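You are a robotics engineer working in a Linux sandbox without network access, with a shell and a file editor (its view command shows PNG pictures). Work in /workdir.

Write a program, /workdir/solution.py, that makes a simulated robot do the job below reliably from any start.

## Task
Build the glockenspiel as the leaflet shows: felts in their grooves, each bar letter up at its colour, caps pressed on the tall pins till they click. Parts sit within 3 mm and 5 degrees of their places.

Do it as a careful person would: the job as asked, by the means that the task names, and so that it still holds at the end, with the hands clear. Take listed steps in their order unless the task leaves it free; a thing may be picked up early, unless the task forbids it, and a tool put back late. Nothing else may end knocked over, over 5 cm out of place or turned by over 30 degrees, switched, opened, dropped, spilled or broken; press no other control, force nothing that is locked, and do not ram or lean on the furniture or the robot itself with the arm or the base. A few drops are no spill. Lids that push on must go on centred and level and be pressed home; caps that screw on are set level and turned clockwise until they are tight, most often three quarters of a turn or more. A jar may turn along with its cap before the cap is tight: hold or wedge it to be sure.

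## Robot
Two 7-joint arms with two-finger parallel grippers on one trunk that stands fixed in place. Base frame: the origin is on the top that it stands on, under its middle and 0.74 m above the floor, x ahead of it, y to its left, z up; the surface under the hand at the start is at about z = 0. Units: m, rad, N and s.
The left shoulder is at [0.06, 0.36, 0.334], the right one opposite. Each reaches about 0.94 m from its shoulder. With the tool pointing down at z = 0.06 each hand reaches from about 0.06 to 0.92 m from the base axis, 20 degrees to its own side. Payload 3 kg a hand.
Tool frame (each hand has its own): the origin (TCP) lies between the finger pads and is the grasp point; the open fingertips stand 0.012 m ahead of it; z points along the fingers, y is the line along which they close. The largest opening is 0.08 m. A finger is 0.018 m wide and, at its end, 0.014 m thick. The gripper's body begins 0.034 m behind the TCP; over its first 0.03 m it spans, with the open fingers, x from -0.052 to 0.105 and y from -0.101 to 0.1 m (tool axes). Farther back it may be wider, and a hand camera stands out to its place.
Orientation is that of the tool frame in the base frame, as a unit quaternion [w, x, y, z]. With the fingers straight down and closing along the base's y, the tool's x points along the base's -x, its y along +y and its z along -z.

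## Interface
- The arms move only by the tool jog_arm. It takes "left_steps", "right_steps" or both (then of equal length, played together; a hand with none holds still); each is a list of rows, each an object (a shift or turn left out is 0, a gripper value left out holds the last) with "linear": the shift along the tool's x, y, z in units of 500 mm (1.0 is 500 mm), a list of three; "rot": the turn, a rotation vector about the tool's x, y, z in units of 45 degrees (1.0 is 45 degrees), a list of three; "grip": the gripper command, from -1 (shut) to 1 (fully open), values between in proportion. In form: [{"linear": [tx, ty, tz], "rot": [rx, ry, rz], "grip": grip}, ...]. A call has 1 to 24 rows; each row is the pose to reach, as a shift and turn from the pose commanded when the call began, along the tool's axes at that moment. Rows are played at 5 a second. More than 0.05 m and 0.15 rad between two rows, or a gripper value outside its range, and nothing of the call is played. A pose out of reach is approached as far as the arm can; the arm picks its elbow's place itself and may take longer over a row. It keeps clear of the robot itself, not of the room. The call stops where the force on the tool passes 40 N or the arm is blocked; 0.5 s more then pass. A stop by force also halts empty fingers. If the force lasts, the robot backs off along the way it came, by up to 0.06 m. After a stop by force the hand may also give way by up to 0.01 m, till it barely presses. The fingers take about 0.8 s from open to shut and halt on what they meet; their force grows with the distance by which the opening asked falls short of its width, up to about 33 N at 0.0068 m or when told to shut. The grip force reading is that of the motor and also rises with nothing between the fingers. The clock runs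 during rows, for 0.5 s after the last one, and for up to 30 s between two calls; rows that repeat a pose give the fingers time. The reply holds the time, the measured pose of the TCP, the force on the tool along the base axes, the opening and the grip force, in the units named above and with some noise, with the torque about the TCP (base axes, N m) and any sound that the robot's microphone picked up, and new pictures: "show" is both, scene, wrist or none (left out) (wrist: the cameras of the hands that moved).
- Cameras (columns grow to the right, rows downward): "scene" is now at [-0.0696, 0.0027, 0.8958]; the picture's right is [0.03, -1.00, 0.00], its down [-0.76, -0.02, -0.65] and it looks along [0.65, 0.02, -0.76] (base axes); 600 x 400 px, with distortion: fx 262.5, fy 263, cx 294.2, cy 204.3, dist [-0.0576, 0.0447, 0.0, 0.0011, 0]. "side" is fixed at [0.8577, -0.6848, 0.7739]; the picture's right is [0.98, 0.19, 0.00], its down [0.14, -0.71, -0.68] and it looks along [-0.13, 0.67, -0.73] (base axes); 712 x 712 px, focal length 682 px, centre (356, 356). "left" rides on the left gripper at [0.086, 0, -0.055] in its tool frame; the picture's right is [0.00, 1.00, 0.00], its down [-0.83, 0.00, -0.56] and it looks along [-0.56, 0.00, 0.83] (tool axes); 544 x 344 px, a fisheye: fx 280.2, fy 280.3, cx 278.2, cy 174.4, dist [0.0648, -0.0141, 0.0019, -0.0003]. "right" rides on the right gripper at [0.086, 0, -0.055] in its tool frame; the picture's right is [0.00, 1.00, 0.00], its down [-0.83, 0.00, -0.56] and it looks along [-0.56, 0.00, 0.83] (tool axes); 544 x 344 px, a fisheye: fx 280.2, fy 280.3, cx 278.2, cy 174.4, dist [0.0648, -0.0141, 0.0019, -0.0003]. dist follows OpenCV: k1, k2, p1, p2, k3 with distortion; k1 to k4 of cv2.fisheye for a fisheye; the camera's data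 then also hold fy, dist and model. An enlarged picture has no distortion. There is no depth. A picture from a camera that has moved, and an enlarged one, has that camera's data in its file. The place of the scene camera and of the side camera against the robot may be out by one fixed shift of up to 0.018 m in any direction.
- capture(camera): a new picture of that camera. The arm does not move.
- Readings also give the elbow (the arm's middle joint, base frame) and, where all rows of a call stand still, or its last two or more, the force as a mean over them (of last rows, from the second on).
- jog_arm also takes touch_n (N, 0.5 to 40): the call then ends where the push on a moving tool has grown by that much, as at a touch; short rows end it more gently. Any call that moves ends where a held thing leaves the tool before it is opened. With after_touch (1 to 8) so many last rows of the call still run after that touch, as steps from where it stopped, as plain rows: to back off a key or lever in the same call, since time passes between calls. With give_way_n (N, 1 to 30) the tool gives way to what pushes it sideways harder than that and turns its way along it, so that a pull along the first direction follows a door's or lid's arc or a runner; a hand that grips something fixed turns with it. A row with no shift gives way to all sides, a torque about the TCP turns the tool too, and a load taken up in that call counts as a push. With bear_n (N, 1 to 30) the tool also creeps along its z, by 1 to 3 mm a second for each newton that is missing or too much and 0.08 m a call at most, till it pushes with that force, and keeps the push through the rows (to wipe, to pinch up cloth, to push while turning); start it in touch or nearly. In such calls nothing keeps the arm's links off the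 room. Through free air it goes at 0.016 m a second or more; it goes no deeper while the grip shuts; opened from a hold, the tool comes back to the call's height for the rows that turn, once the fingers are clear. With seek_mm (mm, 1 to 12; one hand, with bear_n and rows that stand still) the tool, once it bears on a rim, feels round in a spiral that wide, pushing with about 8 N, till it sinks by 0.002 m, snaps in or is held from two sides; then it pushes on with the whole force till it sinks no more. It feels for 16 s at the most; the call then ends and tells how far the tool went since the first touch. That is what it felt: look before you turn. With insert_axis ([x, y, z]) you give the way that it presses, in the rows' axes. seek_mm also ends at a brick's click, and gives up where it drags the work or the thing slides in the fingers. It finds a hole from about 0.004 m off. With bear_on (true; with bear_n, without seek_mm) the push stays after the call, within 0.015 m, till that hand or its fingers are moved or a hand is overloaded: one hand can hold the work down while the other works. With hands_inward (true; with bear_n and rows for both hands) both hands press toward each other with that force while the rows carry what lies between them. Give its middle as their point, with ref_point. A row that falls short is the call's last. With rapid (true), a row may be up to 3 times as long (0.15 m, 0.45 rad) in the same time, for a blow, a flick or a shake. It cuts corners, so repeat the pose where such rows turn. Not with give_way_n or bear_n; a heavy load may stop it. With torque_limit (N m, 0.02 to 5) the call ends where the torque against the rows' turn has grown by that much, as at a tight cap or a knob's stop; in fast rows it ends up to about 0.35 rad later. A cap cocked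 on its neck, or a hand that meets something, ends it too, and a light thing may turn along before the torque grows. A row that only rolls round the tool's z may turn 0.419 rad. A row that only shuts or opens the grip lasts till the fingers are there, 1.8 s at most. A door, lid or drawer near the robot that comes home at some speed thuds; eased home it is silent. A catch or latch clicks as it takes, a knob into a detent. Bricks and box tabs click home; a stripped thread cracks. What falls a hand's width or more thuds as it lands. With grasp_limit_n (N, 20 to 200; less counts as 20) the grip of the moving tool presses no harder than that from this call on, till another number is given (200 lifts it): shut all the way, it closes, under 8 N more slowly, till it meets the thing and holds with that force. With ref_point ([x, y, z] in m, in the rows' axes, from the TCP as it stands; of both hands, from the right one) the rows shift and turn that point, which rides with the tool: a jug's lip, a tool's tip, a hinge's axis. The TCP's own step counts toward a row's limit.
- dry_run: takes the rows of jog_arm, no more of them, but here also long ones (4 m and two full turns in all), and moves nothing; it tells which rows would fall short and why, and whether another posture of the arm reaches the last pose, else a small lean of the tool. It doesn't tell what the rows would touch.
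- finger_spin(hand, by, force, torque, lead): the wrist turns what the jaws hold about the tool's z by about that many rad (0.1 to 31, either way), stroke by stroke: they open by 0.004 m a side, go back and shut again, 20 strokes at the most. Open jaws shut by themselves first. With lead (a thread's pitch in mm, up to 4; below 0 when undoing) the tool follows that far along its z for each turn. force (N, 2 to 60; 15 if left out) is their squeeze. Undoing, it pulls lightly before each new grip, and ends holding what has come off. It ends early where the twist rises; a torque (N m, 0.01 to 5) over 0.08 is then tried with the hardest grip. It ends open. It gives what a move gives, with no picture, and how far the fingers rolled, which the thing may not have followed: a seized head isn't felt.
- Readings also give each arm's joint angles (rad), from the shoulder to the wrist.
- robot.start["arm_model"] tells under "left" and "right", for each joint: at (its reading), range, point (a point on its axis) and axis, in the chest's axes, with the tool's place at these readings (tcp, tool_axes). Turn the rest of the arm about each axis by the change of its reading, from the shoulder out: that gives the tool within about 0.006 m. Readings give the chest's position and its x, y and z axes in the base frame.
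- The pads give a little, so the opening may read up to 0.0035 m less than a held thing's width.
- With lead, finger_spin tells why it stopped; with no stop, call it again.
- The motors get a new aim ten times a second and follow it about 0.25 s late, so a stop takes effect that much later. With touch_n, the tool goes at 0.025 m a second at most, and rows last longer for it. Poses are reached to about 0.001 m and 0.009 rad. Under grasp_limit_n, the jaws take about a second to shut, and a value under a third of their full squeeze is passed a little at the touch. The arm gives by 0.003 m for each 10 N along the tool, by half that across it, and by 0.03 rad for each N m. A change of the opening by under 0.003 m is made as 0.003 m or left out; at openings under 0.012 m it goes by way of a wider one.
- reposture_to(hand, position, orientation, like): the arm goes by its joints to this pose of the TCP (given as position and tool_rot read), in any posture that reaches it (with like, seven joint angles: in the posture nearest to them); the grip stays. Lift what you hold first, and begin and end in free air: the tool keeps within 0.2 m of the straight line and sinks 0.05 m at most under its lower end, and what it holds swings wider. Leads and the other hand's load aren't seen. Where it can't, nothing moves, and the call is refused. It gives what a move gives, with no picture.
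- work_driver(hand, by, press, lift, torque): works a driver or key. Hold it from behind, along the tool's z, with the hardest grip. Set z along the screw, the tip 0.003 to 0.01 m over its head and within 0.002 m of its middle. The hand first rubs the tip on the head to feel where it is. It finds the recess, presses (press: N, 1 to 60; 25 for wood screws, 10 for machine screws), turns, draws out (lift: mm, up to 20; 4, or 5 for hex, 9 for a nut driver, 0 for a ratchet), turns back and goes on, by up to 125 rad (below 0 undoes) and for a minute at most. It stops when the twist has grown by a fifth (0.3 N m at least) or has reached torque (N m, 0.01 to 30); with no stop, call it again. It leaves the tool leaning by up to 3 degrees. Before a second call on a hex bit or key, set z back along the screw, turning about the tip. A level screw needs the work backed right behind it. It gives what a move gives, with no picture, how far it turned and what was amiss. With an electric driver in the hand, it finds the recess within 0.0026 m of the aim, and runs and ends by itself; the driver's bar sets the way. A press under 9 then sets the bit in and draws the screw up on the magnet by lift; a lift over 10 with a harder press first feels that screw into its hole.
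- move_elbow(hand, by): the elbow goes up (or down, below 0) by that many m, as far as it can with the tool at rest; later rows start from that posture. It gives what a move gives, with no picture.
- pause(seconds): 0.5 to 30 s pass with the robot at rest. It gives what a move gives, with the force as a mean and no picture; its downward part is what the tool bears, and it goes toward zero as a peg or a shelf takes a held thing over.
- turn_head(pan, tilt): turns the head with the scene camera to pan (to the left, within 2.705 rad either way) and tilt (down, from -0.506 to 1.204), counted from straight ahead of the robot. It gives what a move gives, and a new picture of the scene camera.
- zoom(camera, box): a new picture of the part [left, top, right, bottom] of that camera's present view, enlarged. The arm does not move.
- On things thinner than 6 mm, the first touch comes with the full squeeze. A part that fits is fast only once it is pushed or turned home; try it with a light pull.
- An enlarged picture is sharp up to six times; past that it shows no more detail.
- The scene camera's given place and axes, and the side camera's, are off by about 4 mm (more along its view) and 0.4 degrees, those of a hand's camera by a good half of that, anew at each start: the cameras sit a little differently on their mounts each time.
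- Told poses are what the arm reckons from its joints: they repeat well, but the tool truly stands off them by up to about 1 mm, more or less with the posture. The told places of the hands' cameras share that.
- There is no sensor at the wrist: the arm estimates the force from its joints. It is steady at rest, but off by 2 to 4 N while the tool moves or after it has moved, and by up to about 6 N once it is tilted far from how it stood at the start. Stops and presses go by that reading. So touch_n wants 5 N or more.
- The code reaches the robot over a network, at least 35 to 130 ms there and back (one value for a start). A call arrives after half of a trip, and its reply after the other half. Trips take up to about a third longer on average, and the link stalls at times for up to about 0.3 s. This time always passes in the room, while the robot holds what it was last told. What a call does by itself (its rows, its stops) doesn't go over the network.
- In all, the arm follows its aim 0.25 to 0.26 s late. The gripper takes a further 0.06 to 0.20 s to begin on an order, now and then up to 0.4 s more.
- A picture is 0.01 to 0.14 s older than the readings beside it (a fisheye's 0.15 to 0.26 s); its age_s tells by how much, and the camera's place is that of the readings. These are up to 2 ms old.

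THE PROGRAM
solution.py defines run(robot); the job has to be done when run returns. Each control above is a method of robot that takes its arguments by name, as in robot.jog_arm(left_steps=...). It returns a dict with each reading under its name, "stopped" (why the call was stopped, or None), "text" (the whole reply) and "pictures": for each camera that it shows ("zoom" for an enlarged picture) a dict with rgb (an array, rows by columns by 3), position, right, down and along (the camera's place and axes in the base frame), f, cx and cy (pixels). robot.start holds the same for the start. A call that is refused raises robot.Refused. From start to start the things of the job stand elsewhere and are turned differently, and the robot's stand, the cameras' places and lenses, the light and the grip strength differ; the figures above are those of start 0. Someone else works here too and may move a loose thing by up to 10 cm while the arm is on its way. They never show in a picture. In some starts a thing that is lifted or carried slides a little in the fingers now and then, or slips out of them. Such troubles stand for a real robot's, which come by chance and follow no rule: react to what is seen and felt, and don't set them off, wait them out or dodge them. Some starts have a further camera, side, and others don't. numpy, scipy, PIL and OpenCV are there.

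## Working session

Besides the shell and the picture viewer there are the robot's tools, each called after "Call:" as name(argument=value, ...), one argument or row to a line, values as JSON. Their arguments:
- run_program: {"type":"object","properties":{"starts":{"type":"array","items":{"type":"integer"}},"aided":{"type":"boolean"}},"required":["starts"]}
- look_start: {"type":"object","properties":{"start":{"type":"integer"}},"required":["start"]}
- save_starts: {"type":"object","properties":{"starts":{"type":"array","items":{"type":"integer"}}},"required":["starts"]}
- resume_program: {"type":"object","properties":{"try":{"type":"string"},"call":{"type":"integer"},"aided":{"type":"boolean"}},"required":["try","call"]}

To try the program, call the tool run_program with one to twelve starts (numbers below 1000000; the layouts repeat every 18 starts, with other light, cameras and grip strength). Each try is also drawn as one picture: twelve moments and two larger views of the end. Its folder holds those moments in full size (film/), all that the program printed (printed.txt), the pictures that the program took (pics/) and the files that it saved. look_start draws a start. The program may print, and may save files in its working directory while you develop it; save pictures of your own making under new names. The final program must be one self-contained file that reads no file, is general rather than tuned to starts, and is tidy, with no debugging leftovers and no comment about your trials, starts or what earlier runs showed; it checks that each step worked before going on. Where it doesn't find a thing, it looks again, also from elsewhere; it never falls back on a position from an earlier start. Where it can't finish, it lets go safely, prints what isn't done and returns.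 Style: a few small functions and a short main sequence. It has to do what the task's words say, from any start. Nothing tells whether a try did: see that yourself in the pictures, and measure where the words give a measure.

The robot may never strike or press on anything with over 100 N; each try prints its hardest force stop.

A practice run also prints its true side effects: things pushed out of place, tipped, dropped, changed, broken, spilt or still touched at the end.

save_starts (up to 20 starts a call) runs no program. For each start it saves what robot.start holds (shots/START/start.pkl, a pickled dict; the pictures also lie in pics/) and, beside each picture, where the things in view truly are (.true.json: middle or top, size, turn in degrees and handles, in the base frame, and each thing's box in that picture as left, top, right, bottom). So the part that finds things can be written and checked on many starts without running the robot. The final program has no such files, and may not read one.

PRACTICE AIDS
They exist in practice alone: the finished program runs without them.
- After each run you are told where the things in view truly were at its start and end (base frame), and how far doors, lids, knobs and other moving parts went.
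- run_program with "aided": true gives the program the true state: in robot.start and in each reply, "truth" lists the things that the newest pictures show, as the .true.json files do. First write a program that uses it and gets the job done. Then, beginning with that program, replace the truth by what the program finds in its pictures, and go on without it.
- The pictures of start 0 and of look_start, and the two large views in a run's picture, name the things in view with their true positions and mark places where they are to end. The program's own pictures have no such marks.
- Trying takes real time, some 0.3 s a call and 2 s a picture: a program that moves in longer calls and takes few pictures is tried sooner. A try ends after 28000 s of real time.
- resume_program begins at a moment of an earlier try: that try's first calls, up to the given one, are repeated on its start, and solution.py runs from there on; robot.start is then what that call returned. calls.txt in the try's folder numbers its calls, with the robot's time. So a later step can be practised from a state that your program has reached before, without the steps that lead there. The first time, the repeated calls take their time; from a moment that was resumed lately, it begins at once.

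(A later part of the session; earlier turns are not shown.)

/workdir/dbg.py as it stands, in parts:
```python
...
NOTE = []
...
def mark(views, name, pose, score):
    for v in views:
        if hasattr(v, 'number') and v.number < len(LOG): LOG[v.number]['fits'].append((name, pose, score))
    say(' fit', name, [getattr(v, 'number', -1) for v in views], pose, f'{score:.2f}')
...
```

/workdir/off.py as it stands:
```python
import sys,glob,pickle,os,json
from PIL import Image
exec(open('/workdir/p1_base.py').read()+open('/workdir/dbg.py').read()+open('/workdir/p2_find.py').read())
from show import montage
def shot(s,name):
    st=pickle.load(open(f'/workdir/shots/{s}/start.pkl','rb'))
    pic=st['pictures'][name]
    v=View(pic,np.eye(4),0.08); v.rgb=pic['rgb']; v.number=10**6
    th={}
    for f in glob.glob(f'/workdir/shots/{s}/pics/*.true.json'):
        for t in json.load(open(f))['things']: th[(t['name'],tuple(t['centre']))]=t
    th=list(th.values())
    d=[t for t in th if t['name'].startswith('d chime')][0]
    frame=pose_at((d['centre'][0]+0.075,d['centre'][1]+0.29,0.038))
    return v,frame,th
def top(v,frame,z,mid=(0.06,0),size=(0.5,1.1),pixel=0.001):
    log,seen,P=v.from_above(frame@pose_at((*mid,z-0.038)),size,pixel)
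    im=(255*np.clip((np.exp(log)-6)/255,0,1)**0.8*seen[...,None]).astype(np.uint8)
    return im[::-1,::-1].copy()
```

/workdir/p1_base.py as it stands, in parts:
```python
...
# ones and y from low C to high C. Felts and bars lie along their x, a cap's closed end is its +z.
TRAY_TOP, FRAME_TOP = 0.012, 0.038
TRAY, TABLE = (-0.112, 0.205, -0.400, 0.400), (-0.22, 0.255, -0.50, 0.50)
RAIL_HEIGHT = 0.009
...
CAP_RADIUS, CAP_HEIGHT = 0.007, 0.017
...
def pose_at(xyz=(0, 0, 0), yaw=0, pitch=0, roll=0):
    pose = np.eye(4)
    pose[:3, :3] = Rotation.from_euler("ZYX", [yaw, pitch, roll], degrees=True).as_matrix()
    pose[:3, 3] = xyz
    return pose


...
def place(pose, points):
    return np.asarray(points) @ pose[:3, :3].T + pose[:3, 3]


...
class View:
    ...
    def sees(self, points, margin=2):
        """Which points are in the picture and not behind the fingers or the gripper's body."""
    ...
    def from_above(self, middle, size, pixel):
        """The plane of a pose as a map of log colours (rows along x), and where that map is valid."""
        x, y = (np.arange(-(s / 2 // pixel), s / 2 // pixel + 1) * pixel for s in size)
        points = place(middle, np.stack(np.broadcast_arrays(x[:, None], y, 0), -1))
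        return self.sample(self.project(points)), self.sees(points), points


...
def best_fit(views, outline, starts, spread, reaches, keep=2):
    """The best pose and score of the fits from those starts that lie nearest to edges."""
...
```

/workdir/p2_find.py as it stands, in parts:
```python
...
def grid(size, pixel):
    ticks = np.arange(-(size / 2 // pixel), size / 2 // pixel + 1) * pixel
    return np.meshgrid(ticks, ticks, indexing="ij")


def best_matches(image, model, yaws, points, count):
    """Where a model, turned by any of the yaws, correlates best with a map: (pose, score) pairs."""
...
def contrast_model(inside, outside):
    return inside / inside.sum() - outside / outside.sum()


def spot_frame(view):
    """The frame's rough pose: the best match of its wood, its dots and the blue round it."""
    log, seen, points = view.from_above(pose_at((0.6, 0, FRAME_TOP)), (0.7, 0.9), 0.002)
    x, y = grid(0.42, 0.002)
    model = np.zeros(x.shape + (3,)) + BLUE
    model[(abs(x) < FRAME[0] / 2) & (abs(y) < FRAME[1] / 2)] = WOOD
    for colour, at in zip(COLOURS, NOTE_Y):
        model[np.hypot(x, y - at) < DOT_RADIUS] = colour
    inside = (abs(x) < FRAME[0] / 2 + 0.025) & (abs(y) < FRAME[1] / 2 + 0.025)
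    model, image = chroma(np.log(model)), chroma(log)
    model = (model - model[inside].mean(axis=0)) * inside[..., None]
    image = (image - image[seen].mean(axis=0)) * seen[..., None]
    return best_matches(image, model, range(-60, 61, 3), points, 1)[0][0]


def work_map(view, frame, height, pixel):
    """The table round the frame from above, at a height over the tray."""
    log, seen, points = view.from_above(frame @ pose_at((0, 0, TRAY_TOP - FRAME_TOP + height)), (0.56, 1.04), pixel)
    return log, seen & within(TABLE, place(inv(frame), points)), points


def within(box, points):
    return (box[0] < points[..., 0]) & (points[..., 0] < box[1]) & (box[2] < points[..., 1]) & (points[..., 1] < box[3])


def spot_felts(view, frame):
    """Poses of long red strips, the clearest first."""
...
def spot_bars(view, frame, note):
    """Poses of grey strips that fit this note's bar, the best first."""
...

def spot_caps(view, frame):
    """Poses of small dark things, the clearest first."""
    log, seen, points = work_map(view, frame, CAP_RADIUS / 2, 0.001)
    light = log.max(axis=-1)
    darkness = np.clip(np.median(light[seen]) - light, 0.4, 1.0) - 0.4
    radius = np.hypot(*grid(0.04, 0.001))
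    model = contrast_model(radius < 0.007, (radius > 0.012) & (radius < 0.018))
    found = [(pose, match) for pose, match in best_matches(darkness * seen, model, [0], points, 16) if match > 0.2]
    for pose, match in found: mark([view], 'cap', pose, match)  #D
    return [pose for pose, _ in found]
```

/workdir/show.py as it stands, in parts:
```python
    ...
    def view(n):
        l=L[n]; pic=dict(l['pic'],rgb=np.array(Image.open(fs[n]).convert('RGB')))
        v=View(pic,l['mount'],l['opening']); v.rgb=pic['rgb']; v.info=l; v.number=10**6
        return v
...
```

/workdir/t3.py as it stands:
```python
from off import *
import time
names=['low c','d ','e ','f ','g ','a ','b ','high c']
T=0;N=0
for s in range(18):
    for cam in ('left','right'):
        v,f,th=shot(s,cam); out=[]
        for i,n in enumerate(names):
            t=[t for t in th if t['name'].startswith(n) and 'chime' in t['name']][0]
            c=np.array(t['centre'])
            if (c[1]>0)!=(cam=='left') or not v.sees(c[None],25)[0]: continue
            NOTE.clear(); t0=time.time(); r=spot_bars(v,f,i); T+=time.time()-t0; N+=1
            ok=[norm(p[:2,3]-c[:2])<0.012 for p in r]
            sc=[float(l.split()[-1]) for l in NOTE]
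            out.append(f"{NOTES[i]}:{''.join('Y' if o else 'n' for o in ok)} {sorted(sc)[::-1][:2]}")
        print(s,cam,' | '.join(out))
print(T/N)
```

```bash
cd /workdir && cat > t4.py <<'E'
from off import *
from show import draw
import time
ims=[]
for s in range(18):
    for cam in ('left','right'):
        v,f,th=shot(s,cam)
        NOTE.clear(); t0=time.time(); r=spot_caps(v,f); t1=time.time()-t0
        sc=[float(l.split()[-1]) for l in NOTE]
        caps=[np.array(t['centre']) for t in th if 'cap' in t['name']]
        tags=''
        for p,k in zip(r,sc):
            d=min(norm(p[:2,3]-c[:2]) for c in caps); l=place(inv(f),p[:3,3])
            tags+=f" Y{k:.2f}({d*1000:.0f})" if d<0.016 else f" [{l[0]:.2f},{l[1]:.2f}]{k:.2f}"
        miss=[np.round(place(inv(f),c),3)[:2] for c in caps if (c[1]>0)==(cam=='left') and v.sees(c[None],10)[0] and not any(norm(p[:2,3]-c[:2])<0.016 for p in r)]
        NOTE.clear(); t0=time.time(); fe=spot_felts(v,f); t2=time.time()-t0
        F=[np.array(t['centre']) for t in th if 'felt' in t['name']]
        print(s,cam,tags,'MISS' if miss else '',miss or '',' felts',[int(1000*min(norm(p[:2,3]-c[:2]) for c in F)) for p in fe])
print(t1,t2)
E
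python3 t4.py
```

```text
0 left  Y0.57(5) [0.17,0.41]0.56 Y0.55(4) [0.04,-0.20]0.54 [-0.07,-0.14]0.53 [0.09,-0.21]0.50 [0.21,0.27]0.46 [0.25,0.09]0.41 [0.25,0.46]0.41 [0.21,0.49]0.40 [0.24,-0.02]0.40 [0.17,0.14]0.38 [-0.05,0.35]0.37 [0.17,0.02]0.37 [0.17,0.04]0.37 [0.17,-0.01]0.37 MISS [array([0.231, 0.234])]  felts [4, 3]
0 right  Y0.58(3) Y0.57(3) Y0.57(6) [0.21,0.26]0.52 Y0.51(6) [-0.07,0.15]0.44 [0.25,0.42]0.43 [0.14,-0.49]0.43 [0.19,-0.49]0.42 [0.21,-0.49]0.41 [0.16,-0.49]0.41 [-0.07,0.17]0.41 [-0.10,-0.49]0.40 [0.03,0.22]0.40 [0.24,-0.13]0.39 Y0.39(6)    felts [2, 283, 2]
1 left  Y0.57(4) [0.17,0.38]0.56 [-0.02,-0.21]0.51 Y0.51(4) Y0.50(3) [0.04,-0.20]0.48 [-0.07,-0.14]0.46 [0.09,-0.21]0.44 Y0.44(6) [0.25,0.12]0.43 [-0.07,-0.17]0.42 [0.21,0.29]0.40 [0.25,0.07]0.37 [0.24,-0.01]0.37 [0.25,0.49]0.35 [0.01,0.32]0.35    felts [4, 4]
1 right  Y0.60(6) Y0.60(5) Y0.60(6) Y0.58(1) Y0.57(7) Y0.52(2) [0.21,0.21]0.45 [0.25,0.24]0.42 [-0.04,-0.16]0.40 [-0.02,-0.16]0.38 [0.24,-0.16]0.37 [0.03,-0.16]0.36 [0.04,-0.16]0.36 [-0.06,-0.32]0.35 [0.24,-0.25]0.35 [0.07,-0.32]0.34    felts [4, 118, 4, 64, 65, 109]
2 left  Y0.58(7) [0.20,0.31]0.58 Y0.56(8) Y0.54(14) [0.20,-0.29]0.50 [0.21,-0.35]0.47 [0.09,-0.22]0.47 [-0.07,-0.18]0.46 [-0.07,-0.15]0.46 [0.18,0.13]0.44 [0.24,-0.09]0.43 [0.18,-0.14]0.42 [0.08,-0.25]0.41 [0.18,0.40]0.39 [0.18,0.06]0.39 [0.18,0.04]0.39    felts [9, 8]
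2 right  Y0.58(7) Y0.57(7) Y0.54(7) [0.20,0.32]0.53 Y0.51(7) Y0.50(11) Y0.50(7) [0.17,0.26]0.49 [0.25,0.38]0.47 [0.04,0.22]0.47 [-0.07,0.17]0.46 [-0.07,0.15]0.46 [0.09,0.23]0.44 [0.25,-0.09]0.44 [0.24,-0.19]0.43 [0.17,-0.49]0.41    felts [5, 254, 6, 229]
3 left  Y0.59(8) Y0.55(10) Y0.51(5) [0.21,0.42]0.46 Y0.40(8) [0.07,0.26]0.38 [-0.07,-0.20]0.38 Y0.37(9) [0.24,0.29]0.37 [-0.02,-0.21]0.36 [-0.05,-0.23]0.36 [0.04,-0.20]0.33 [-0.04,-0.23]0.33 [0.08,0.17]0.31 [0.09,-0.21]0.31 [0.25,-0.15]0.28    felts [1, 1]
3 right  Y0.57(1) Y0.56(2) Y0.56(14) [0.21,0.21]0.53 Y0.52(1) [0.21,0.26]0.50 [-0.07,0.14]0.48 [0.25,0.42]0.42 [-0.07,0.17]0.41 [0.25,-0.09]0.38 [-0.04,-0.23]0.38 [0.08,0.26]0.37 [-0.04,-0.32]0.35 [0.06,0.24]0.35 [0.08,0.24]0.35 [-0.05,-0.26]0.34    felts [1, 1]
4 left  [0.21,0.39]0.59 Y0.56(3) Y0.56(7) Y0.52(3) Y0.52(14) [0.03,-0.21]0.51 Y0.49(8) Y0.49(9) [0.09,-0.22]0.49 [0.18,0.49]0.47 [-0.08,-0.15]0.45 [0.17,0.14]0.45 [0.25,0.07]0.40 [-0.09,0.32]0.40 [0.25,0.42]0.40 [0.22,0.30]0.40    felts [6, 4]
4 right  Y0.59(2) Y0.57(1) Y0.57(2) [0.21,0.21]0.53 Y0.53(2) Y0.48(6) [0.17,-0.14]0.43 [0.25,0.30]0.42 [0.22,0.28]0.38 [0.23,-0.08]0.38 [0.22,-0.49]0.38 [0.23,-0.10]0.37 [0.05,-0.17]0.37 [0.23,-0.05]0.37 [-0.04,-0.16]0.36 [0.11,-0.49]0.36    felts [0, 0]
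5 left  Y0.54(7) Y0.53(1) Y0.51(9) Y0.50(6) [0.16,0.39]0.49 [0.18,0.35]0.49 [0.04,-0.21]0.47 [0.25,-0.43]0.46 [0.25,0.05]0.46 [-0.02,-0.22]0.46 [-0.07,-0.21]0.46 [0.25,-0.04]0.42 [0.09,-0.22]0.42 [0.25,-0.08]0.38 [0.05,0.17]0.37 Y0.37(4)    felts [6, 7, 255]
5 right  Y0.58(6) Y0.55(6) Y0.53(7) Y0.52(10) Y0.51(7) [0.19,0.35]0.51 Y0.50(10) [0.17,-0.49]0.46 [0.13,-0.14]0.45 [0.05,-0.17]0.44 [0.02,0.24]0.43 [0.25,0.43]0.42 [-0.07,0.15]0.42 [0.18,-0.06]0.42 [0.17,-0.18]0.41 [0.25,-0.43]0.40    felts [4, 304, 257, 271, 161, 217, 6]
6 left  [0.19,0.36]0.59 Y0.53(3) Y0.52(4) [0.18,0.40]0.48 [-0.07,-0.17]0.46 Y0.44(7) [-0.08,-0.14]0.43 Y0.41(3) [0.24,-0.09]0.41 [0.25,0.03]0.41 [0.03,-0.20]0.40 [0.17,-0.13]0.39 Y0.39(6) [0.17,-0.07]0.38 [0.17,0.14]0.37 [0.17,-0.10]0.37    felts [2, 2, 243, 349, 307]
6 right  Y0.56(5) Y0.55(3) Y0.55(3) Y0.55(4) [0.25,0.26]0.52 Y0.48(7) [-0.03,-0.17]0.41 [0.07,-0.26]0.40 [0.21,-0.49]0.39 [0.25,-0.49]0.38 [0.19,-0.49]0.38 [0.25,0.21]0.37 [0.24,-0.41]0.36 [0.16,-0.49]0.36 [0.24,-0.46]0.36 [0.25,-0.27]0.34    felts [3, 2]
7 left  Y0.58(3) Y0.54(2) Y0.54(2) Y0.54(3) [0.21,0.38]0.50 Y0.49(4) [0.21,0.34]0.47 [-0.08,-0.14]0.44 [-0.07,-0.17]0.41 [-0.07,-0.21]0.40 [0.03,-0.21]0.40 [-0.02,-0.22]0.39 [0.05,0.17]0.39 [0.24,-0.17]0.38 [-0.06,-0.24]0.38 [0.06,-0.24]0.38    felts [3, 3]
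7 right  Y0.58(3) Y0.58(4) Y0.57(5) Y0.57(4) Y0.56(4) Y0.50(3) [0.25,0.33]0.49 [0.25,0.31]0.41 [0.25,-0.45]0.40 [0.25,0.24]0.40 [0.25,0.26]0.40 [0.08,-0.23]0.40 [0.25,0.23]0.40 [-0.04,-0.26]0.37 [-0.04,-0.17]0.37 [0.25,-0.41]0.37    felts [5, 6]
8 left  Y0.52(2) Y0.50(13) [0.16,0.38]0.46 [0.25,-0.12]0.44 Y0.44(12) [0.04,-0.21]0.44 [0.25,-0.08]0.37 [0.09,-0.22]0.37 Y0.35(3) [0.07,0.32]0.33 [0.05,0.17]0.33 [0.25,-0.21]0.32 [0.06,0.32]0.29 [-0.08,-0.15]0.28 [0.25,-0.01]0.28 [0.25,-0.28]0.27    felts [7, 8]
8 right  Y0.59(3) Y0.57(0) Y0.55(2) Y0.52(8) Y0.52(6) Y0.48(1) [0.21,0.31]0.45 [0.25,0.34]0.42 [0.20,-0.49]0.37 [0.25,-0.49]0.37 [0.22,-0.49]0.37 [0.18,-0.49]0.37 [-0.08,0.14]0.36 [0.04,-0.16]0.36 [-0.06,-0.49]0.35 [0.24,-0.45]0.35    felts [2, 2]
9 left  Y0.58(1) [0.17,0.34]0.57 [0.20,0.39]0.56 Y0.56(15) [0.04,-0.20]0.52 Y0.51(7) [0.09,-0.21]0.51 [-0.07,-0.14]0.50 [0.08,-0.23]0.42 [0.25,0.49]0.37 [0.17,0.14]0.36 [0.05,0.17]0.35 [0.02,0.26]0.35 [0.01,0.17]0.35 [0.00,0.32]0.34 [0.02,0.32]0.33    felts [3, 3]
9 right  Y0.58(10) Y0.57(1) Y0.57(1) Y0.55(7) Y0.53(13) Y0.51(8) [0.25,0.33]0.42 [0.07,-0.32]0.34 [0.04,-0.17]0.34 [0.24,-0.28]0.34 [0.24,-0.47]0.33 [0.24,-0.24]0.33 [0.24,-0.43]0.33 [0.02,-0.32]0.31 [0.02,-0.35]0.30 [0.24,0.21]0.30    felts [3, 3]
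10 left  [-0.08,0.36]0.52 Y0.50(7) [0.14,0.43]0.49 [-0.02,0.36]0.49 [0.08,0.36]0.48 [0.03,0.36]0.47 [0.16,0.30]0.47 Y0.46(6) [0.25,0.49]0.37 [0.07,0.26]0.29 [-0.16,0.46]0.28 [0.23,0.31]0.24 [-0.17,0.48]0.24 [0.25,0.33]0.24 [0.25,0.35]0.22 [0.25,0.35]0.22    felts []
10 right  Y0.59(2) Y0.56(11) Y0.55(3) Y0.50(4) Y0.50(4) Y0.49(6) [0.17,0.31]0.49 [0.03,0.23]0.49 [0.18,0.32]0.48 [0.17,0.27]0.48 [0.09,0.24]0.47 [0.17,-0.13]0.45 [-0.07,0.15]0.44 [0.25,0.41]0.42 [0.24,0.11]0.41 [0.13,-0.14]0.40    felts [7, 169, 268, 6, 221, 251, 166, 68, 65, 94, 130]
11 left  [0.18,0.29]0.55 [0.03,-0.21]0.54 Y0.52(15) [0.09,-0.22]0.51 Y0.51(6) Y0.50(4) Y0.47(8) [-0.08,-0.15]0.46 [-0.08,-0.16]0.45 [0.10,0.40]0.41 [0.02,0.23]0.39 [0.05,0.17]0.37 [0.17,0.13]0.37 [0.25,0.49]0.37 [0.17,-0.14]0.37 [0.17,0.06]0.35    felts [4, 3, 137]
11 right  Y0.58(3) Y0.57(2) [0.18,0.30]0.57 Y0.54(3) Y0.54(9) [-0.08,0.17]0.46 [-0.08,0.14]0.45 [0.25,0.46]0.42 [0.21,-0.49]0.40 [0.02,0.29]0.39 [0.24,-0.49]0.37 [0.05,-0.17]0.37 [0.15,-0.49]0.34 [-0.09,-0.32]0.34 [-0.09,-0.23]0.34 [0.14,-0.49]0.34    felts [1, 1]
12 left  Y0.57(2) [0.18,0.32]0.54 Y0.53(4) Y0.52(4) Y0.51(12) Y0.47(4) [0.15,0.41]0.47 [-0.08,-0.17]0.46 [-0.08,-0.14]0.46 Y0.45(11) [-0.04,-0.33]0.41 [0.25,0.17]0.39 [0.03,-0.21]0.37 [-0.09,-0.24]0.36 [0.07,-0.33]0.35 [-0.04,0.23]0.34    felts [2, 4]
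12 right  Y0.59(3) Y0.59(3) [0.21,0.23]0.58 Y0.57(3) Y0.57(4) [0.21,0.18]0.56 [0.19,0.31]0.52 [-0.07,0.14]0.46 [-0.07,0.17]0.46 [0.15,0.09]0.45 [0.04,0.22]0.43 [-0.02,0.23]0.43 [0.25,0.42]0.42 [0.09,0.22]0.42 [0.15,0.08]0.40 [0.16,0.06]0.40    felts [2, 303, 2, 245, 161]
13 left  Y0.57(2) [0.21,-0.26]0.54 [0.21,-0.36]0.49 [-0.08,-0.21]0.49 Y0.49(5) Y0.49(1) [0.19,0.41]0.49 Y0.47(10) [-0.08,-0.14]0.45 [-0.08,-0.17]0.43 Y0.43(6) [0.25,-0.45]0.42 [0.21,0.32]0.40 [-0.04,-0.24]0.35 [-0.04,0.32]0.35 [0.17,-0.14]0.33    felts [3, 3, 301]
13 right  Y0.59(10) Y0.58(3) Y0.56(2) Y0.55(8) Y0.54(2) Y0.50(3) [0.22,0.30]0.50 Y0.49(11) [0.25,0.32]0.47 [0.24,-0.34]0.40 [0.25,0.26]0.38 [0.25,-0.49]0.37 [0.24,-0.37]0.36 [0.24,-0.42]0.34 [-0.00,-0.17]0.34 [0.24,-0.45]0.33    felts [2, 4]
14 left  Y0.54(6) [-0.02,-0.22]0.54 Y0.54(8) Y0.53(9) [0.03,-0.21]0.49 Y0.48(4) [0.15,0.41]0.47 [0.09,-0.22]0.46 [0.20,0.43]0.46 [-0.07,-0.15]0.45 [0.21,0.30]0.44 [0.17,0.08]0.43 [0.24,0.07]0.43 [0.24,-0.08]0.42 [-0.07,-0.17]0.42 [0.23,0.43]0.42 MISS [array([0.213, 0.235])]  felts [290, 227, 6, 215, 7]
14 right  Y0.59(2) Y0.58(2) Y0.58(4) Y0.57(5) Y0.50(3) [0.22,-0.49]0.48 [0.21,0.29]0.48 [0.16,0.41]0.48 [-0.07,0.14]0.43 [0.25,0.49]0.42 [0.03,-0.49]0.42 [0.25,0.00]0.40 [0.25,-0.41]0.40 [0.17,-0.14]0.40 [0.24,0.12]0.38 [-0.09,0.24]0.37    felts [1, 1, 346, 264, 314, 189]
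15 left  Y0.56(2) Y0.55(2) [0.20,0.32]0.55 Y0.53(3) Y0.50(15) [0.18,0.40]0.49 [-0.08,-0.21]0.42 [-0.08,-0.14]0.40 [0.03,-0.20]0.40 [0.17,-0.48]0.39 [0.08,-0.21]0.38 Y0.38(16) [-0.07,-0.17]0.37 [0.25,-0.49]0.37 [-0.02,-0.21]0.35 [-0.04,-0.24]0.35    felts [3, 3, 354, 270, 303, 246]
15 right  Y0.57(4) Y0.55(5) [0.20,0.33]0.50 [-0.08,0.17]0.47 [0.03,0.23]0.45 [0.21,0.22]0.45 [-0.08,0.15]0.44 [0.25,0.38]0.42 [0.21,0.18]0.42 [0.09,0.23]0.42 Y0.42(5) [0.21,-0.34]0.40 [0.25,-0.49]0.37 [-0.04,-0.25]0.33 [0.05,-0.17]0.33 [-0.06,-0.25]0.33 MISS [array([ 0.227, -0.343])]  felts [4, 3]
16 left  Y0.55(3) [0.21,0.33]0.55 Y0.55(3) [0.08,0.41]0.52 Y0.52(5) Y0.49(2) [0.03,-0.21]0.46 [-0.02,-0.22]0.45 [0.08,-0.22]0.44 Y0.43(9) [-0.08,-0.21]0.41 [-0.08,-0.15]0.41 [0.21,0.49]0.41 [0.23,-0.13]0.41 [0.25,-0.01]0.41 Y0.38(14)    felts [3, 2, 279, 354, 318, 111, 74]
16 right  Y0.56(4) Y0.54(3) [0.19,0.29]0.52 Y0.52(9) Y0.50(13) Y0.48(4) [0.18,-0.49]0.44 [0.25,0.34]0.42 [0.25,-0.10]0.40 [0.23,0.04]0.40 [0.25,-0.44]0.40 [0.19,-0.13]0.40 [0.13,-0.13]0.38 [0.19,-0.10]0.37 [0.19,0.00]0.37 [0.08,-0.35]0.37    felts [7, 210, 312, 7, 172, 140, 50, 52]
17 left  Y0.57(4) [0.21,-0.18]0.56 Y0.55(4) [0.19,0.29]0.49 Y0.49(5) [0.20,0.34]0.48 [0.09,-0.21]0.46 [-0.02,-0.21]0.46 [0.25,-0.39]0.43 [0.03,-0.20]0.41 [0.24,-0.06]0.35 [0.02,-0.23]0.35 [0.24,-0.09]0.30 [-0.08,-0.17]0.28 [0.23,-0.28]0.28 [0.24,-0.17]0.27    felts [2, 0]
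17 right  Y0.57(4) [0.20,0.33]0.57 Y0.54(10) Y0.54(2) Y0.52(3) [0.20,0.29]0.50 Y0.49(12) [0.25,0.38]0.44 [0.09,0.22]0.43 [0.04,0.22]0.39 [0.05,-0.17]0.38 [0.24,0.32]0.38 [0.25,-0.49]0.38 Y0.37(10) [0.20,-0.49]0.35 [-0.07,0.14]0.35    felts [1, 1]
0.1786961555480957 0.6674973964691162
```

```bash
cd /workdir && cat > t5.py <<'E'
from off import *
for s in (5,8,17):
    v,f,th=shot(s,'left'); NOTE.clear(); spot_bars(v,f,4); print(s,[t['centre'] for t in th if t['name'].startswith('g ')]); print('\n'.join(NOTE[:6]))
tr=[];fa=[]
for s in range(18):
    for cam in ('left','right'):
        v,f,th=shot(s,cam); NOTE.clear(); spot_felts(v,f)
        F=[np.array(t['centre']) for t in th if 'felt' in t['name']]
        for a,b in zip(NOTE[::2],NOTE[1::2]):
            p=np.array([float(x) for x in a.split('(')[1].split()[:2]])/1000
            (tr if min(norm(p-c[:2]) for c in F)<0.012 else fa).append((float(b.split()[-1]),float(a.split()[-1])))
print(np.percentile(tr,[0,10,50,100],axis=0),np.percentile(fa,[0,50,90,100],axis=0))
E
python3 t5.py
```

```text
5 [[0.63, 0.25, 0.024]]
 fit bar4 [1000000] (838.6 -57.3 22.1 | 92.61 0.00 0.00) 0.03
 fit bar4 [1000000] (838.8 -89.3 24.7 | 90.47 0.00 0.00) 0.02
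 fit bar4 [1000000] (838.9 -139.5 25.1 | 91.30 0.00 0.00) 0.02
 fit bar4 [1000000] (837.0 -35.6 24.1 | 92.16 0.00 0.00) 0.00
 fit bar4 [1000000] (839.3 -178.9 23.3 | 89.77 0.00 0.00) 0.00
 fit bar4 [1000000] (836.7 -209.1 22.6 | 90.66 0.00 0.00) 0.00
8 [[0.63, 0.3, 0.024]]
 fit bar4 [1000000] (838.9 430.0 20.9 | 90.82 0.00 0.00) 0.00
 fit bar4 [1000000] (836.4 349.9 22.8 | 87.72 0.00 0.00) 0.00
 fit bar4 [1000000] (686.9 301.8 19.2 | 90.25 0.00 0.00) 0.00
 fit bar4 [1000000] (599.3 357.8 24.1 | 1.70 0.00 0.00) 0.20
 fit bar4 [1000000] (628.5 357.5 22.6 | -1.64 0.00 0.00) 0.00
 fit bar4 [1000000] (658.6 -214.1 23.2 | 174.73 0.00 0.00) 0.28
17 [[0.63, 0.3, 0.024]]
 fit bar4 [1000000] (572.1 298.1 22.0 | 90.05 0.00 0.00) 0.00
 fit bar4 [1000000] (683.4 306.2 21.0 | 89.83 0.00 0.00) 0.00
 fit bar4 [1000000] (839.1 344.9 22.5 | 92.78 0.00 0.00) 0.00
 fit bar4 [1000000] (839.7 386.2 23.2 | 90.55 0.00 0.00) 0.00
 fit bar4 [1000000] (834.3 -283.7 24.4 | 92.23 0.00 0.00) 0.00
 fit bar4 [1000000] (840.4 445.5 24.2 | 90.79 0.00 0.00) 0.01
[[0.1893  0.38   ]
 [0.30846 0.4    ]
 [0.3508  0.475  ]
 [0.4168  0.61   ]] [[0.1201  0.02   ]
 [0.18565 0.23   ]
 [0.29593 0.4    ]
 [0.3749  0.49   ]]
```

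```bash
cd /workdir && python3 - <<'E'
s=open('p2_find.py').read()
a=s.index('def work_map'); b=s.index('def within')
s=s[:a]+'''def work_map(view, frame, height, pixel, margin=-0.004):
    """The table round the frame from above, at a height over the tray, and where it is seen."""
    log, seen, points = view.from_above(frame @ pose_at((0, 0, TRAY_TOP + height)), (0.56, 1.04), pixel)
    eye, rays = place(inv(frame), view.camera[:3, 3]), place(inv(frame), points)
    on_table = eye + (rays - eye) * (eye[2] - TABLE_TOP) / (eye[2] - rays[..., 2:])
    return log, seen & within(TABLE, on_table, margin), points


'''+s[b:]
s=s.replace('''def within(box, points):
    return (box[0] < points[..., 0]) & (points[..., 0] < box[1]) & (box[2] < points[..., 1]) & (points[..., 1] < box[3])
''','''def within(box, points, margin=0.0):
    return np.all((points[..., :2] > np.array(box[0:4:2]) - margin) & (points[..., :2] < np.array(box[1:4:2]) + margin), -1)
''')
s=s.replace("pose_at((0.6, 0, FRAME_TOP))","pose_at((0.6, 0, -TABLE_TOP))")
a=s.index('def spot_caps')
s=s[:a]+'''def spot_caps(view, frame):
    """Poses of small dark things off the frame's brackets, the clearest first."""
    log, seen, points = work_map(view, frame, CAP_RADIUS / 2, 0.001, margin=0.02)
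    light = log.max(axis=-1)
    darkness = np.clip((np.median(light[seen]) - light - 0.5) / 0.4, 0, 1)
    radius = np.hypot(*grid(0.04, 0.001))
    model = contrast_model(radius < 0.006, (radius > 0.012) & (radius < 0.018))
    found = []
    for pose, match in best_matches(darkness, model, [0], points, 40):
        local = place(inv(frame), pose[:3, 3])
        if match > 0.3 and within(TABLE, local, 0.01) and view.sees(pose[:3, 3]):
            starts = [pose @ pose_at(yaw=yaw, pitch=90) for yaw in range(0, 180, 30)] + [pose]
            pose, score = best_fit([view], cap_outline, starts, (0.002,) * 3 + (15,) * 3, (0.004, 0.003, 0.002))
            found.append((score * match, pose))
            mark([view], 'cap', pose, score * match)  #D
    return [pose for score, pose in sorted(found, key=lambda pair: -pair[0]) if score > 0.15]
'''
open('p2_find.py','w').write(s)
s=open('p1_base.py').read()
s=s.replace("TRAY_TOP, FRAME_TOP = 0.012, 0.038","TABLE_TOP, TRAY_TOP = -0.038, -0.026").replace("(-0.22, 0.255, -0.50, 0.50)","(-0.22, 0.245, -0.48, 0.48)")
open('p1_base.py','w').write(s)
s=open('t4.py').read()
s=s.replace("sc=[float(l.split()[-1]) for l in NOTE]","sc=sorted([float(l.split()[-1]) for l in NOTE])[::-1]")
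s=s.replace("l=place(inv(f),p[:3,3])\n","l=place(inv(f),p[:3,3])\n            if (l[1]>0)!=(cam=='left') and abs(l[1])>0.05: continue\n")
open('t4.py','w').write(s)
E
python3 t3.py | grep left; python3 t4.py; python3 t5.py | tail -8
```

```text
0 left G:Ynn [0.85, 0.43] | A:Ynnnn [0.7, 0.52] | B:Yn [0.83, 0.38] | high C:Ynnn [0.77, 0.31]
1 left G:Ynn [0.8, 0.34] | B:Yn [0.84, 0.47] | high C:Y [0.76, 0.28]
2 left G:Ynn [0.86, 0.36] | A:Ynnnn [0.66, 0.51] | B:Yn [0.84, 0.4] | high C:Y [0.79, 0.29]
3 left G:Y [0.56, 0.18] | B:YY [0.71, 0.71]
4 left G:Ynnn [0.86, 0.39] | A:Ynnnnnn [0.66, 0.51] | B:Ynn [0.84, 0.37] | high C:Y [0.79, 0.28]
5 left G:Y [0.63, 0.13] | B:YY [0.84, 0.84] | high C:Ynnnn [0.73, 0.31]
6 left G:Ynn [0.9, 0.42] | A:Ynnn [0.77, 0.48] | B:Ynnnnnnnn [0.85, 0.45] | high C:Ynnnnn [0.8, 0.37]
7 left G:Ynnn [0.81, 0.57] | B:Yn [0.84, 0.44] | high C:Ynnnn [0.79, 0.37]
8 left G:n [0.37, 0.28] | B:Y [0.78, 0.17] | high C: [0.19, 0.09]
9 left G:Yn [0.8, 0.39] | B:Yn [0.82, 0.42] | high C:Yn [0.75, 0.33]
10 left 
11 left G:Yn [0.78, 0.3] | A:Ynnnnnn [0.75, 0.48] | B:Yn [0.81, 0.53] | high C:Y [0.73, 0.26]
12 left G:Ynnnnnnnn [0.88, 0.43] | A:Ynnnnnn [0.68, 0.53] | B:Ynn [0.87, 0.49] | high C:Yn [0.85, 0.36]
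13 left G:Yn [0.88, 0.33] | A:Ynn [0.71, 0.46] | B:Yn [0.86, 0.38] | high C:Yn [0.83, 0.43]
14 left G:Yn [0.87, 0.43] | A:Ynn [0.7, 0.49] | B:Ynn [0.75, 0.41] | high C:Y [0.78, 0.27]
15 left G:Ynnnnn [0.86, 0.34] | A:Ynnn [0.56, 0.55] | B:Ynn [0.86, 0.57] | high C:Yn [0.8, 0.38]
16 left G:Ynnn [0.89, 0.4] | A:Ynnn [0.73, 0.55] | B:Ynnn [0.85, 0.43] | high C:Yn [0.72, 0.37]
17 left G:Yn [0.58, 0.32] | B:Y [0.67, 0.16]
0 left  Y0.95(6) [0.17,0.41]0.92 [0.21,0.27]0.65 [0.17,0.08]0.46 [0.17,0.02]0.46 [0.05,0.17]0.45 [0.17,0.10]0.41 [-0.03,0.16]0.38 [0.17,0.14]0.36 [0.17,-0.05]0.36 [0.17,0.05]0.35 Y0.33(12) [0.08,0.32]0.31 [-0.03,0.25]0.31 [0.17,-0.01]0.31 [0.17,0.12]0.29 [0.13,0.14]0.27 [0.08,0.26]0.27 [-0.04,0.16]0.18    felts [4, 3]
0 right  Y0.96(4) Y0.94(4) Y0.67(8) [-0.10,-0.49]0.57 Y0.49(7) [-0.09,-0.26]0.35 [0.13,-0.14]0.34 [0.05,-0.17]0.32 [-0.09,-0.32]0.32 [0.07,-0.17]0.32 [0.17,-0.06]0.32 [0.17,-0.14]0.30 [-0.10,-0.39]0.29 [-0.12,-0.49]0.25 [0.17,-0.10]0.25 [0.17,-0.06]0.22 [0.17,-0.12]0.21    felts [2, 2]
1 left  [0.17,0.38]0.97 Y0.95(6) [0.21,0.29]0.69 Y0.66(6)    felts [4, 4]
1 right  Y0.97(3) Y0.88(5) Y0.86(5) Y0.85(5) Y0.84(6) Y0.84(5) Y0.84(5) Y0.83(5) Y0.83(5) Y0.83(5) Y0.83(5) Y0.71(0) Y0.64(7) [0.17,-0.14]0.42 [0.04,-0.16]0.41 [-0.02,-0.16]0.40 [0.02,-0.26]0.36 [-0.06,-0.35]0.36 [-0.04,-0.16]0.33 [0.03,-0.16]0.26    felts [4, 4]
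2 left  Y0.98(9) [0.20,0.31]0.96 Y0.94(9) [0.18,0.40]0.76 [0.18,0.13]0.61 [0.05,0.17]0.54 [0.18,0.04]0.53 [0.18,0.11]0.53 [0.18,0.09]0.48 [0.18,0.06]0.43 [0.18,0.12]0.42 [0.13,0.13]0.41 [0.08,0.17]0.38 [0.18,0.02]0.37 [0.13,0.07]0.35 [-0.05,0.17]0.33 [0.18,0.01]0.32 [0.13,0.01]0.32 [0.18,-0.03]0.32 [0.13,0.08]0.31 [0.18,-0.01]0.28    felts [9, 8]
2 right  Y0.93(8) Y0.88(12) Y0.82(9) [0.06,-0.17]0.60 Y0.54(8) [0.18,-0.11]0.51 [0.18,-0.08]0.38 [0.18,0.04]0.37 [0.18,-0.01]0.36 [0.18,-0.14]0.34 [-0.04,-0.33]0.33 [0.02,-0.33]0.30 [-0.00,-0.17]0.28 [0.08,-0.33]0.28 [0.18,-0.09]0.28 [0.02,-0.17]0.27 [0.24,-0.11]0.27 [0.18,-0.03]0.26 [0.18,-0.05]0.26 [0.17,0.02]0.22 [0.17,-0.04]0.20    felts [5, 6]
3 left  [0.24,0.29]0.77 Y0.59(9) [0.07,0.17]0.53 [0.20,0.42]0.52 Y0.51(9) [0.07,0.23]0.39 [0.07,0.26]0.37 [0.04,0.17]0.34 [0.07,0.32]0.27    felts [1, 1]
3 right  Y0.98(2) Y0.94(2) Y0.94(2) Y0.72(13) [0.05,-0.17]0.42 [-0.03,-0.23]0.36 [-0.04,-0.17]0.35 [0.17,-0.11]0.35 [-0.05,-0.23]0.35 [0.24,-0.20]0.34 [-0.05,-0.32]0.34 [-0.05,-0.26]0.31 [0.17,-0.14]0.30 [-0.04,-0.32]0.29 [-0.04,-0.35]0.28 [-0.03,-0.26]0.25    felts [1, 1]
4 left  Y0.92(4) [0.21,0.39]0.83 Y0.67(15) [0.17,0.13]0.58 [0.17,0.08]0.53 [0.17,-0.04]0.52 [0.05,0.17]0.48 [0.17,0.05]0.47 [0.17,0.11]0.47 [-0.09,0.32]0.45 [-0.09,0.26]0.43 [0.17,0.02]0.43 [0.17,-0.01]0.42 [0.08,0.32]0.41 [0.12,0.13]0.41 [0.22,0.30]0.39 [0.17,-0.03]0.26    felts [6, 4]
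4 right  Y0.98(2) Y0.95(1) Y0.95(3) Y0.70(2) [0.17,-0.14]0.55 [-0.04,-0.16]0.51 [0.12,-0.14]0.45 [-0.03,-0.16]0.44 [-0.01,-0.16]0.43 [0.23,-0.05]0.41 [0.02,-0.16]0.41 [0.05,-0.17]0.39 [0.12,-0.13]0.38 [0.17,-0.09]0.37 [0.17,-0.12]0.35 [0.12,-0.09]0.34 [-0.06,-0.16]0.32 [0.07,-0.26]0.30 [0.07,-0.17]0.27 [-0.04,-0.26]0.26 [0.17,0.00]0.26 [0.08,-0.23]0.25 [0.17,0.02]0.25 [0.08,-0.32]0.23 [0.17,-0.06]0.22 [0.17,-0.03]0.22 [0.12,0.00]0.15    felts [0, 0]
5 left  Y0.94(4) Y0.71(4) [0.16,0.40]0.70 [0.18,0.35]0.56 [0.05,0.17]0.48 [0.24,0.05]0.36 [0.02,0.26]0.26 [0.08,0.26]0.22 [0.02,0.33]0.21 [0.24,-0.04]0.21 [0.19,-0.03]0.19    felts [6, 7]
5 right  Y0.93(8) Y0.91(8) Y0.78(7) Y0.74(6) [0.18,-0.08]0.56 [0.17,-0.12]0.49 [0.05,-0.17]0.48 [0.18,-0.10]0.44 [0.18,-0.10]0.43 [0.13,-0.06]0.42 [0.17,-0.19]0.42 [0.13,-0.09]0.41 [0.13,-0.03]0.40 [0.13,-0.12]0.37 [0.07,-0.17]0.37 [0.13,0.00]0.31 [0.13,-0.14]0.30 [0.17,-0.14]0.27 [0.08,-0.35]0.27 [0.08,-0.32]0.23    felts [4, 6]
6 left  [0.19,0.36]0.98 [0.19,0.40]0.91 Y0.86(4) Y0.76(4) [0.05,0.17]0.40 [0.17,0.14]0.37 [0.12,0.14]0.36 [0.17,0.12]0.35 [0.17,0.08]0.35 [0.12,-0.03]0.33 [0.17,0.06]0.32 [0.12,0.06]0.32 [0.12,0.08]0.31 [0.17,0.01]0.31 [0.17,-0.02]0.30 [0.13,0.11]0.29 [0.17,0.03]0.26    felts [2, 2]
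6 right  Y0.86(4) Y0.83(3) Y0.76(7) Y0.60(4) [0.07,-0.26]0.40 [0.07,-0.23]0.37 [0.02,-0.33]0.32 [0.06,-0.35]0.32 [0.00,-0.16]0.31 [0.00,-0.33]0.28 [0.06,-0.32]0.27    felts [3, 2]
7 left  Y0.90(2) Y0.87(2) [0.21,0.34]0.78 [0.21,0.38]0.65 [0.05,0.17]0.63 [0.02,0.23]0.43 [0.02,0.26]0.38    felts [3, 3]
7 right  Y0.95(6) Y0.92(6) Y0.87(6) Y0.62(5) [0.08,-0.17]0.47 [0.08,-0.23]0.47 [-0.04,-0.23]0.41 [-0.04,-0.26]0.39 [0.08,-0.35]0.39 [-0.04,-0.17]0.38 [0.08,-0.32]0.36 [0.08,-0.26]0.35 [0.06,-0.26]0.32 [-0.02,-0.17]0.29 [-0.03,-0.32]0.29 [0.06,-0.32]0.27 [0.24,-0.45]0.27 [0.18,-0.14]0.25 [0.05,-0.17]0.23    felts [5, 6]
8 left  Y0.72(3) [0.16,0.38]0.52 Y0.45(3) [0.06,0.32]0.33 [0.07,0.32]0.33 [0.05,0.17]0.33 [0.02,0.32]0.20    felts [7, 8]
8 right  Y0.72(2) Y0.70(1) Y0.63(2) Y0.59(8) [-0.02,-0.16]0.36 [-0.04,-0.16]0.36 [0.02,-0.26]0.35 [0.24,-0.29]0.33 [-0.06,-0.49]0.28 [0.04,-0.16]0.27 [0.03,-0.16]0.26    felts [2, 2]
9 left  Y0.97(1) [0.20,0.39]0.97 [0.17,0.34]0.95 Y0.71(14) [0.01,0.17]0.49 [0.02,0.35]0.38 [0.17,0.04]0.38 [0.17,0.14]0.37 [0.17,0.02]0.36 [0.05,0.17]0.28 [0.17,0.09]0.20    felts [3, 3]
9 right  Y0.91(9) Y0.84(6) Y0.60(1) Y0.60(2) Y0.59(1) Y0.56(0) Y0.53(1) [0.02,-0.35]0.38 [-0.06,-0.32]0.37 [0.04,-0.16]0.34    felts [3, 3]
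10 left  [-0.02,0.36]0.68 [0.14,0.43]0.68 [-0.08,0.36]0.67 [0.16,0.30]0.67 Y0.67(6) Y0.66(5) [0.03,0.37]0.65 [0.09,0.36]0.61 [0.15,0.46]0.35 [-0.16,0.46]0.34 [0.07,0.26]0.29 [-0.17,0.48]0.26 [0.02,0.35]0.21 [0.23,0.48]0.20 [0.17,0.46]0.19 [0.24,0.29]0.18    felts []
10 right  Y0.88(6) Y0.86(6) Y0.83(6) Y0.74(4) [0.17,0.04]0.56 [0.13,-0.13]0.51 [0.17,-0.06]0.50 [0.17,-0.08]0.50 [0.17,-0.04]0.50 [0.17,0.00]0.50 [0.17,-0.02]0.49 [0.17,-0.06]0.46 [0.05,-0.17]0.44 [0.17,-0.11]0.42 [0.17,-0.13]0.42 [0.13,-0.12]0.39 [0.17,0.02]0.32 [0.13,-0.06]0.24    felts [7, 6]
11 left  Y0.81(14) [0.10,0.40]0.78 [0.18,0.29]0.57 [0.17,0.08]0.56 [0.17,0.03]0.56 [-0.01,0.17]0.53 [0.17,0.10]0.51 [0.01,0.23]0.51 [0.17,0.06]0.49 [0.17,-0.01]0.49 Y0.46(9) [0.05,0.17]0.44 [0.17,0.13]0.39 [0.02,0.32]0.37 [0.17,0.12]0.37 [0.17,-0.03]0.27    felts [4, 3]
11 right  Y0.98(3) Y0.98(3) Y0.87(2) Y0.75(9) [0.05,-0.17]0.60 [-0.09,-0.23]0.39    felts [1, 1]
12 left  [0.15,0.41]0.76 Y0.75(12) [0.18,0.32]0.66 Y0.53(12) [-0.05,0.17]0.52 [-0.04,0.23]0.42 [-0.05,0.23]0.34 [-0.04,0.26]0.33 [0.24,0.06]0.28 [0.15,0.10]0.26 [0.16,0.01]0.21 [0.15,0.07]0.19    felts [2, 4]
12 right  Y0.97(3) Y0.62(3) Y0.60(3) Y0.57(3) [0.17,-0.04]0.48 [0.17,-0.02]0.45 [0.18,-0.08]0.45 [0.19,-0.12]0.43 [0.05,-0.17]0.38 [0.17,-0.01]0.38 [0.16,0.02]0.38 [0.17,0.00]0.37 [0.18,-0.05]0.36 [-0.05,-0.17]0.35 [-0.04,-0.23]0.35 [-0.04,-0.32]0.32 [0.20,-0.16]0.30 [0.19,-0.10]0.25 [0.18,-0.09]0.24 [-0.05,-0.33]0.23    felts [2, 2]
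13 left  Y0.90(2) Y0.88(1) [0.21,0.32]0.77 [0.19,0.41]0.67 [-0.04,0.33]0.45    felts [3, 3]
13 right  Y0.91(3) Y0.77(7) Y0.63(9) Y0.59(1) [0.24,-0.34]0.58 [0.03,-0.17]0.49 [0.13,-0.14]0.40 [0.04,-0.17]0.39 [0.08,-0.23]0.38 [0.07,-0.32]0.37 [0.07,-0.26]0.36 [0.01,-0.17]0.26    felts [2, 4]
14 left  Y0.91(6) [0.15,0.40]0.67 [0.21,0.30]0.52 [0.05,0.17]0.51 [0.13,0.08]0.44 [0.13,0.13]0.42 [0.17,0.13]0.37 [0.17,0.10]0.37 [-0.09,0.26]0.35 [0.17,0.08]0.33 [0.08,0.32]0.29 [0.08,0.26]0.29 [0.17,-0.04]0.22 [0.13,0.04]0.20 MISS [array([0.213, 0.235])]  felts [6, 7]
14 right  Y0.97(5) Y0.84(5) Y0.70(2) [0.05,-0.17]0.65 Y0.55(3) [0.17,-0.14]0.45 [-0.09,-0.33]0.44 [0.17,0.01]0.41 [0.17,-0.05]0.41 [0.17,-0.08]0.35 [0.17,-0.11]0.35 [0.17,-0.06]0.32 [0.17,0.00]0.31 [0.13,-0.14]0.27    felts [1, 1]
15 left  [0.20,0.32]0.94 Y0.89(14) [0.18,0.40]0.86 Y0.57(15) [0.11,-0.02]0.44 [-0.09,0.23]0.37 [0.17,0.13]0.35 [0.12,-0.00]0.34 [0.11,-0.04]0.30 [0.14,0.15]0.25 [0.14,0.14]0.21    felts [3, 3]
15 right  Y0.98(3) Y0.81(3) Y0.54(4) [-0.10,-0.32]0.49 [0.21,-0.34]0.48 [0.17,-0.14]0.41 [-0.04,-0.25]0.35 [0.17,-0.09]0.34 [-0.09,-0.34]0.33 [0.23,-0.23]0.31 [-0.06,-0.25]0.31 [0.17,0.03]0.28 [0.23,-0.12]0.27 [-0.04,-0.16]0.24 [0.07,-0.16]0.23 [0.17,-0.05]0.21 [-0.06,-0.36]0.19 [0.10,-0.11]0.18 [0.17,-0.11]0.18 [0.17,-0.12]0.18 [0.05,-0.16]0.18 [0.17,-0.02]0.17 MISS [array([ 0.227, -0.343])]  felts [4, 3]
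16 left  Y0.89(1) [0.21,0.33]0.88 [0.08,0.41]0.61 Y0.52(15) [0.05,0.17]0.49 [0.12,0.14]0.48 [0.19,0.14]0.46 [-0.09,0.26]0.38 [-0.10,0.23]0.29 [-0.09,0.23]0.25    felts [3, 2]
16 right  Y0.96(9) Y0.94(5) Y0.84(6) Y0.82(3) Y0.81(4) [0.19,-0.13]0.56 [0.13,-0.13]0.55 [-0.09,-0.26]0.41 [0.19,-0.10]0.40 [0.12,-0.04]0.38 [0.13,-0.00]0.35 [0.12,-0.11]0.30 [0.19,0.02]0.30 [0.08,-0.35]0.25 [0.12,0.04]0.25 [0.05,-0.16]0.24 [0.12,0.02]0.23    felts [7, 7, 140]
17 left  Y0.74(2) [0.20,0.29]0.68 [0.20,0.34]0.66 Y0.64(4) [0.17,0.14]0.15    felts [2, 0]
17 right  Y0.79(2) Y0.74(12) Y0.66(10) Y0.56(10) [0.05,-0.17]0.47 [0.02,-0.23]0.38 [0.02,-0.26]0.33 [0.24,-0.26]0.32 [0.02,-0.35]0.31 [0.00,-0.26]0.31 [0.00,-0.32]0.30 [0.06,-0.33]0.28 [0.02,-0.32]0.26 [0.24,-0.35]0.26 [0.02,-0.17]0.20    felts [1, 1]
0.8868038654327393 0.5904901027679443
 fit bar4 [1000000] (632.6 272.2 24.0 | -0.78 0.00 0.00) 0.00
[[0.1915  0.38   ]
 [0.30846 0.4    ]
 [0.3508  0.475  ]
 [0.4168  0.61   ]] [[0.121   0.11   ]
 [0.1682  0.14   ]
 [0.21237 0.203  ]
 [0.2215  0.36   ]]
```

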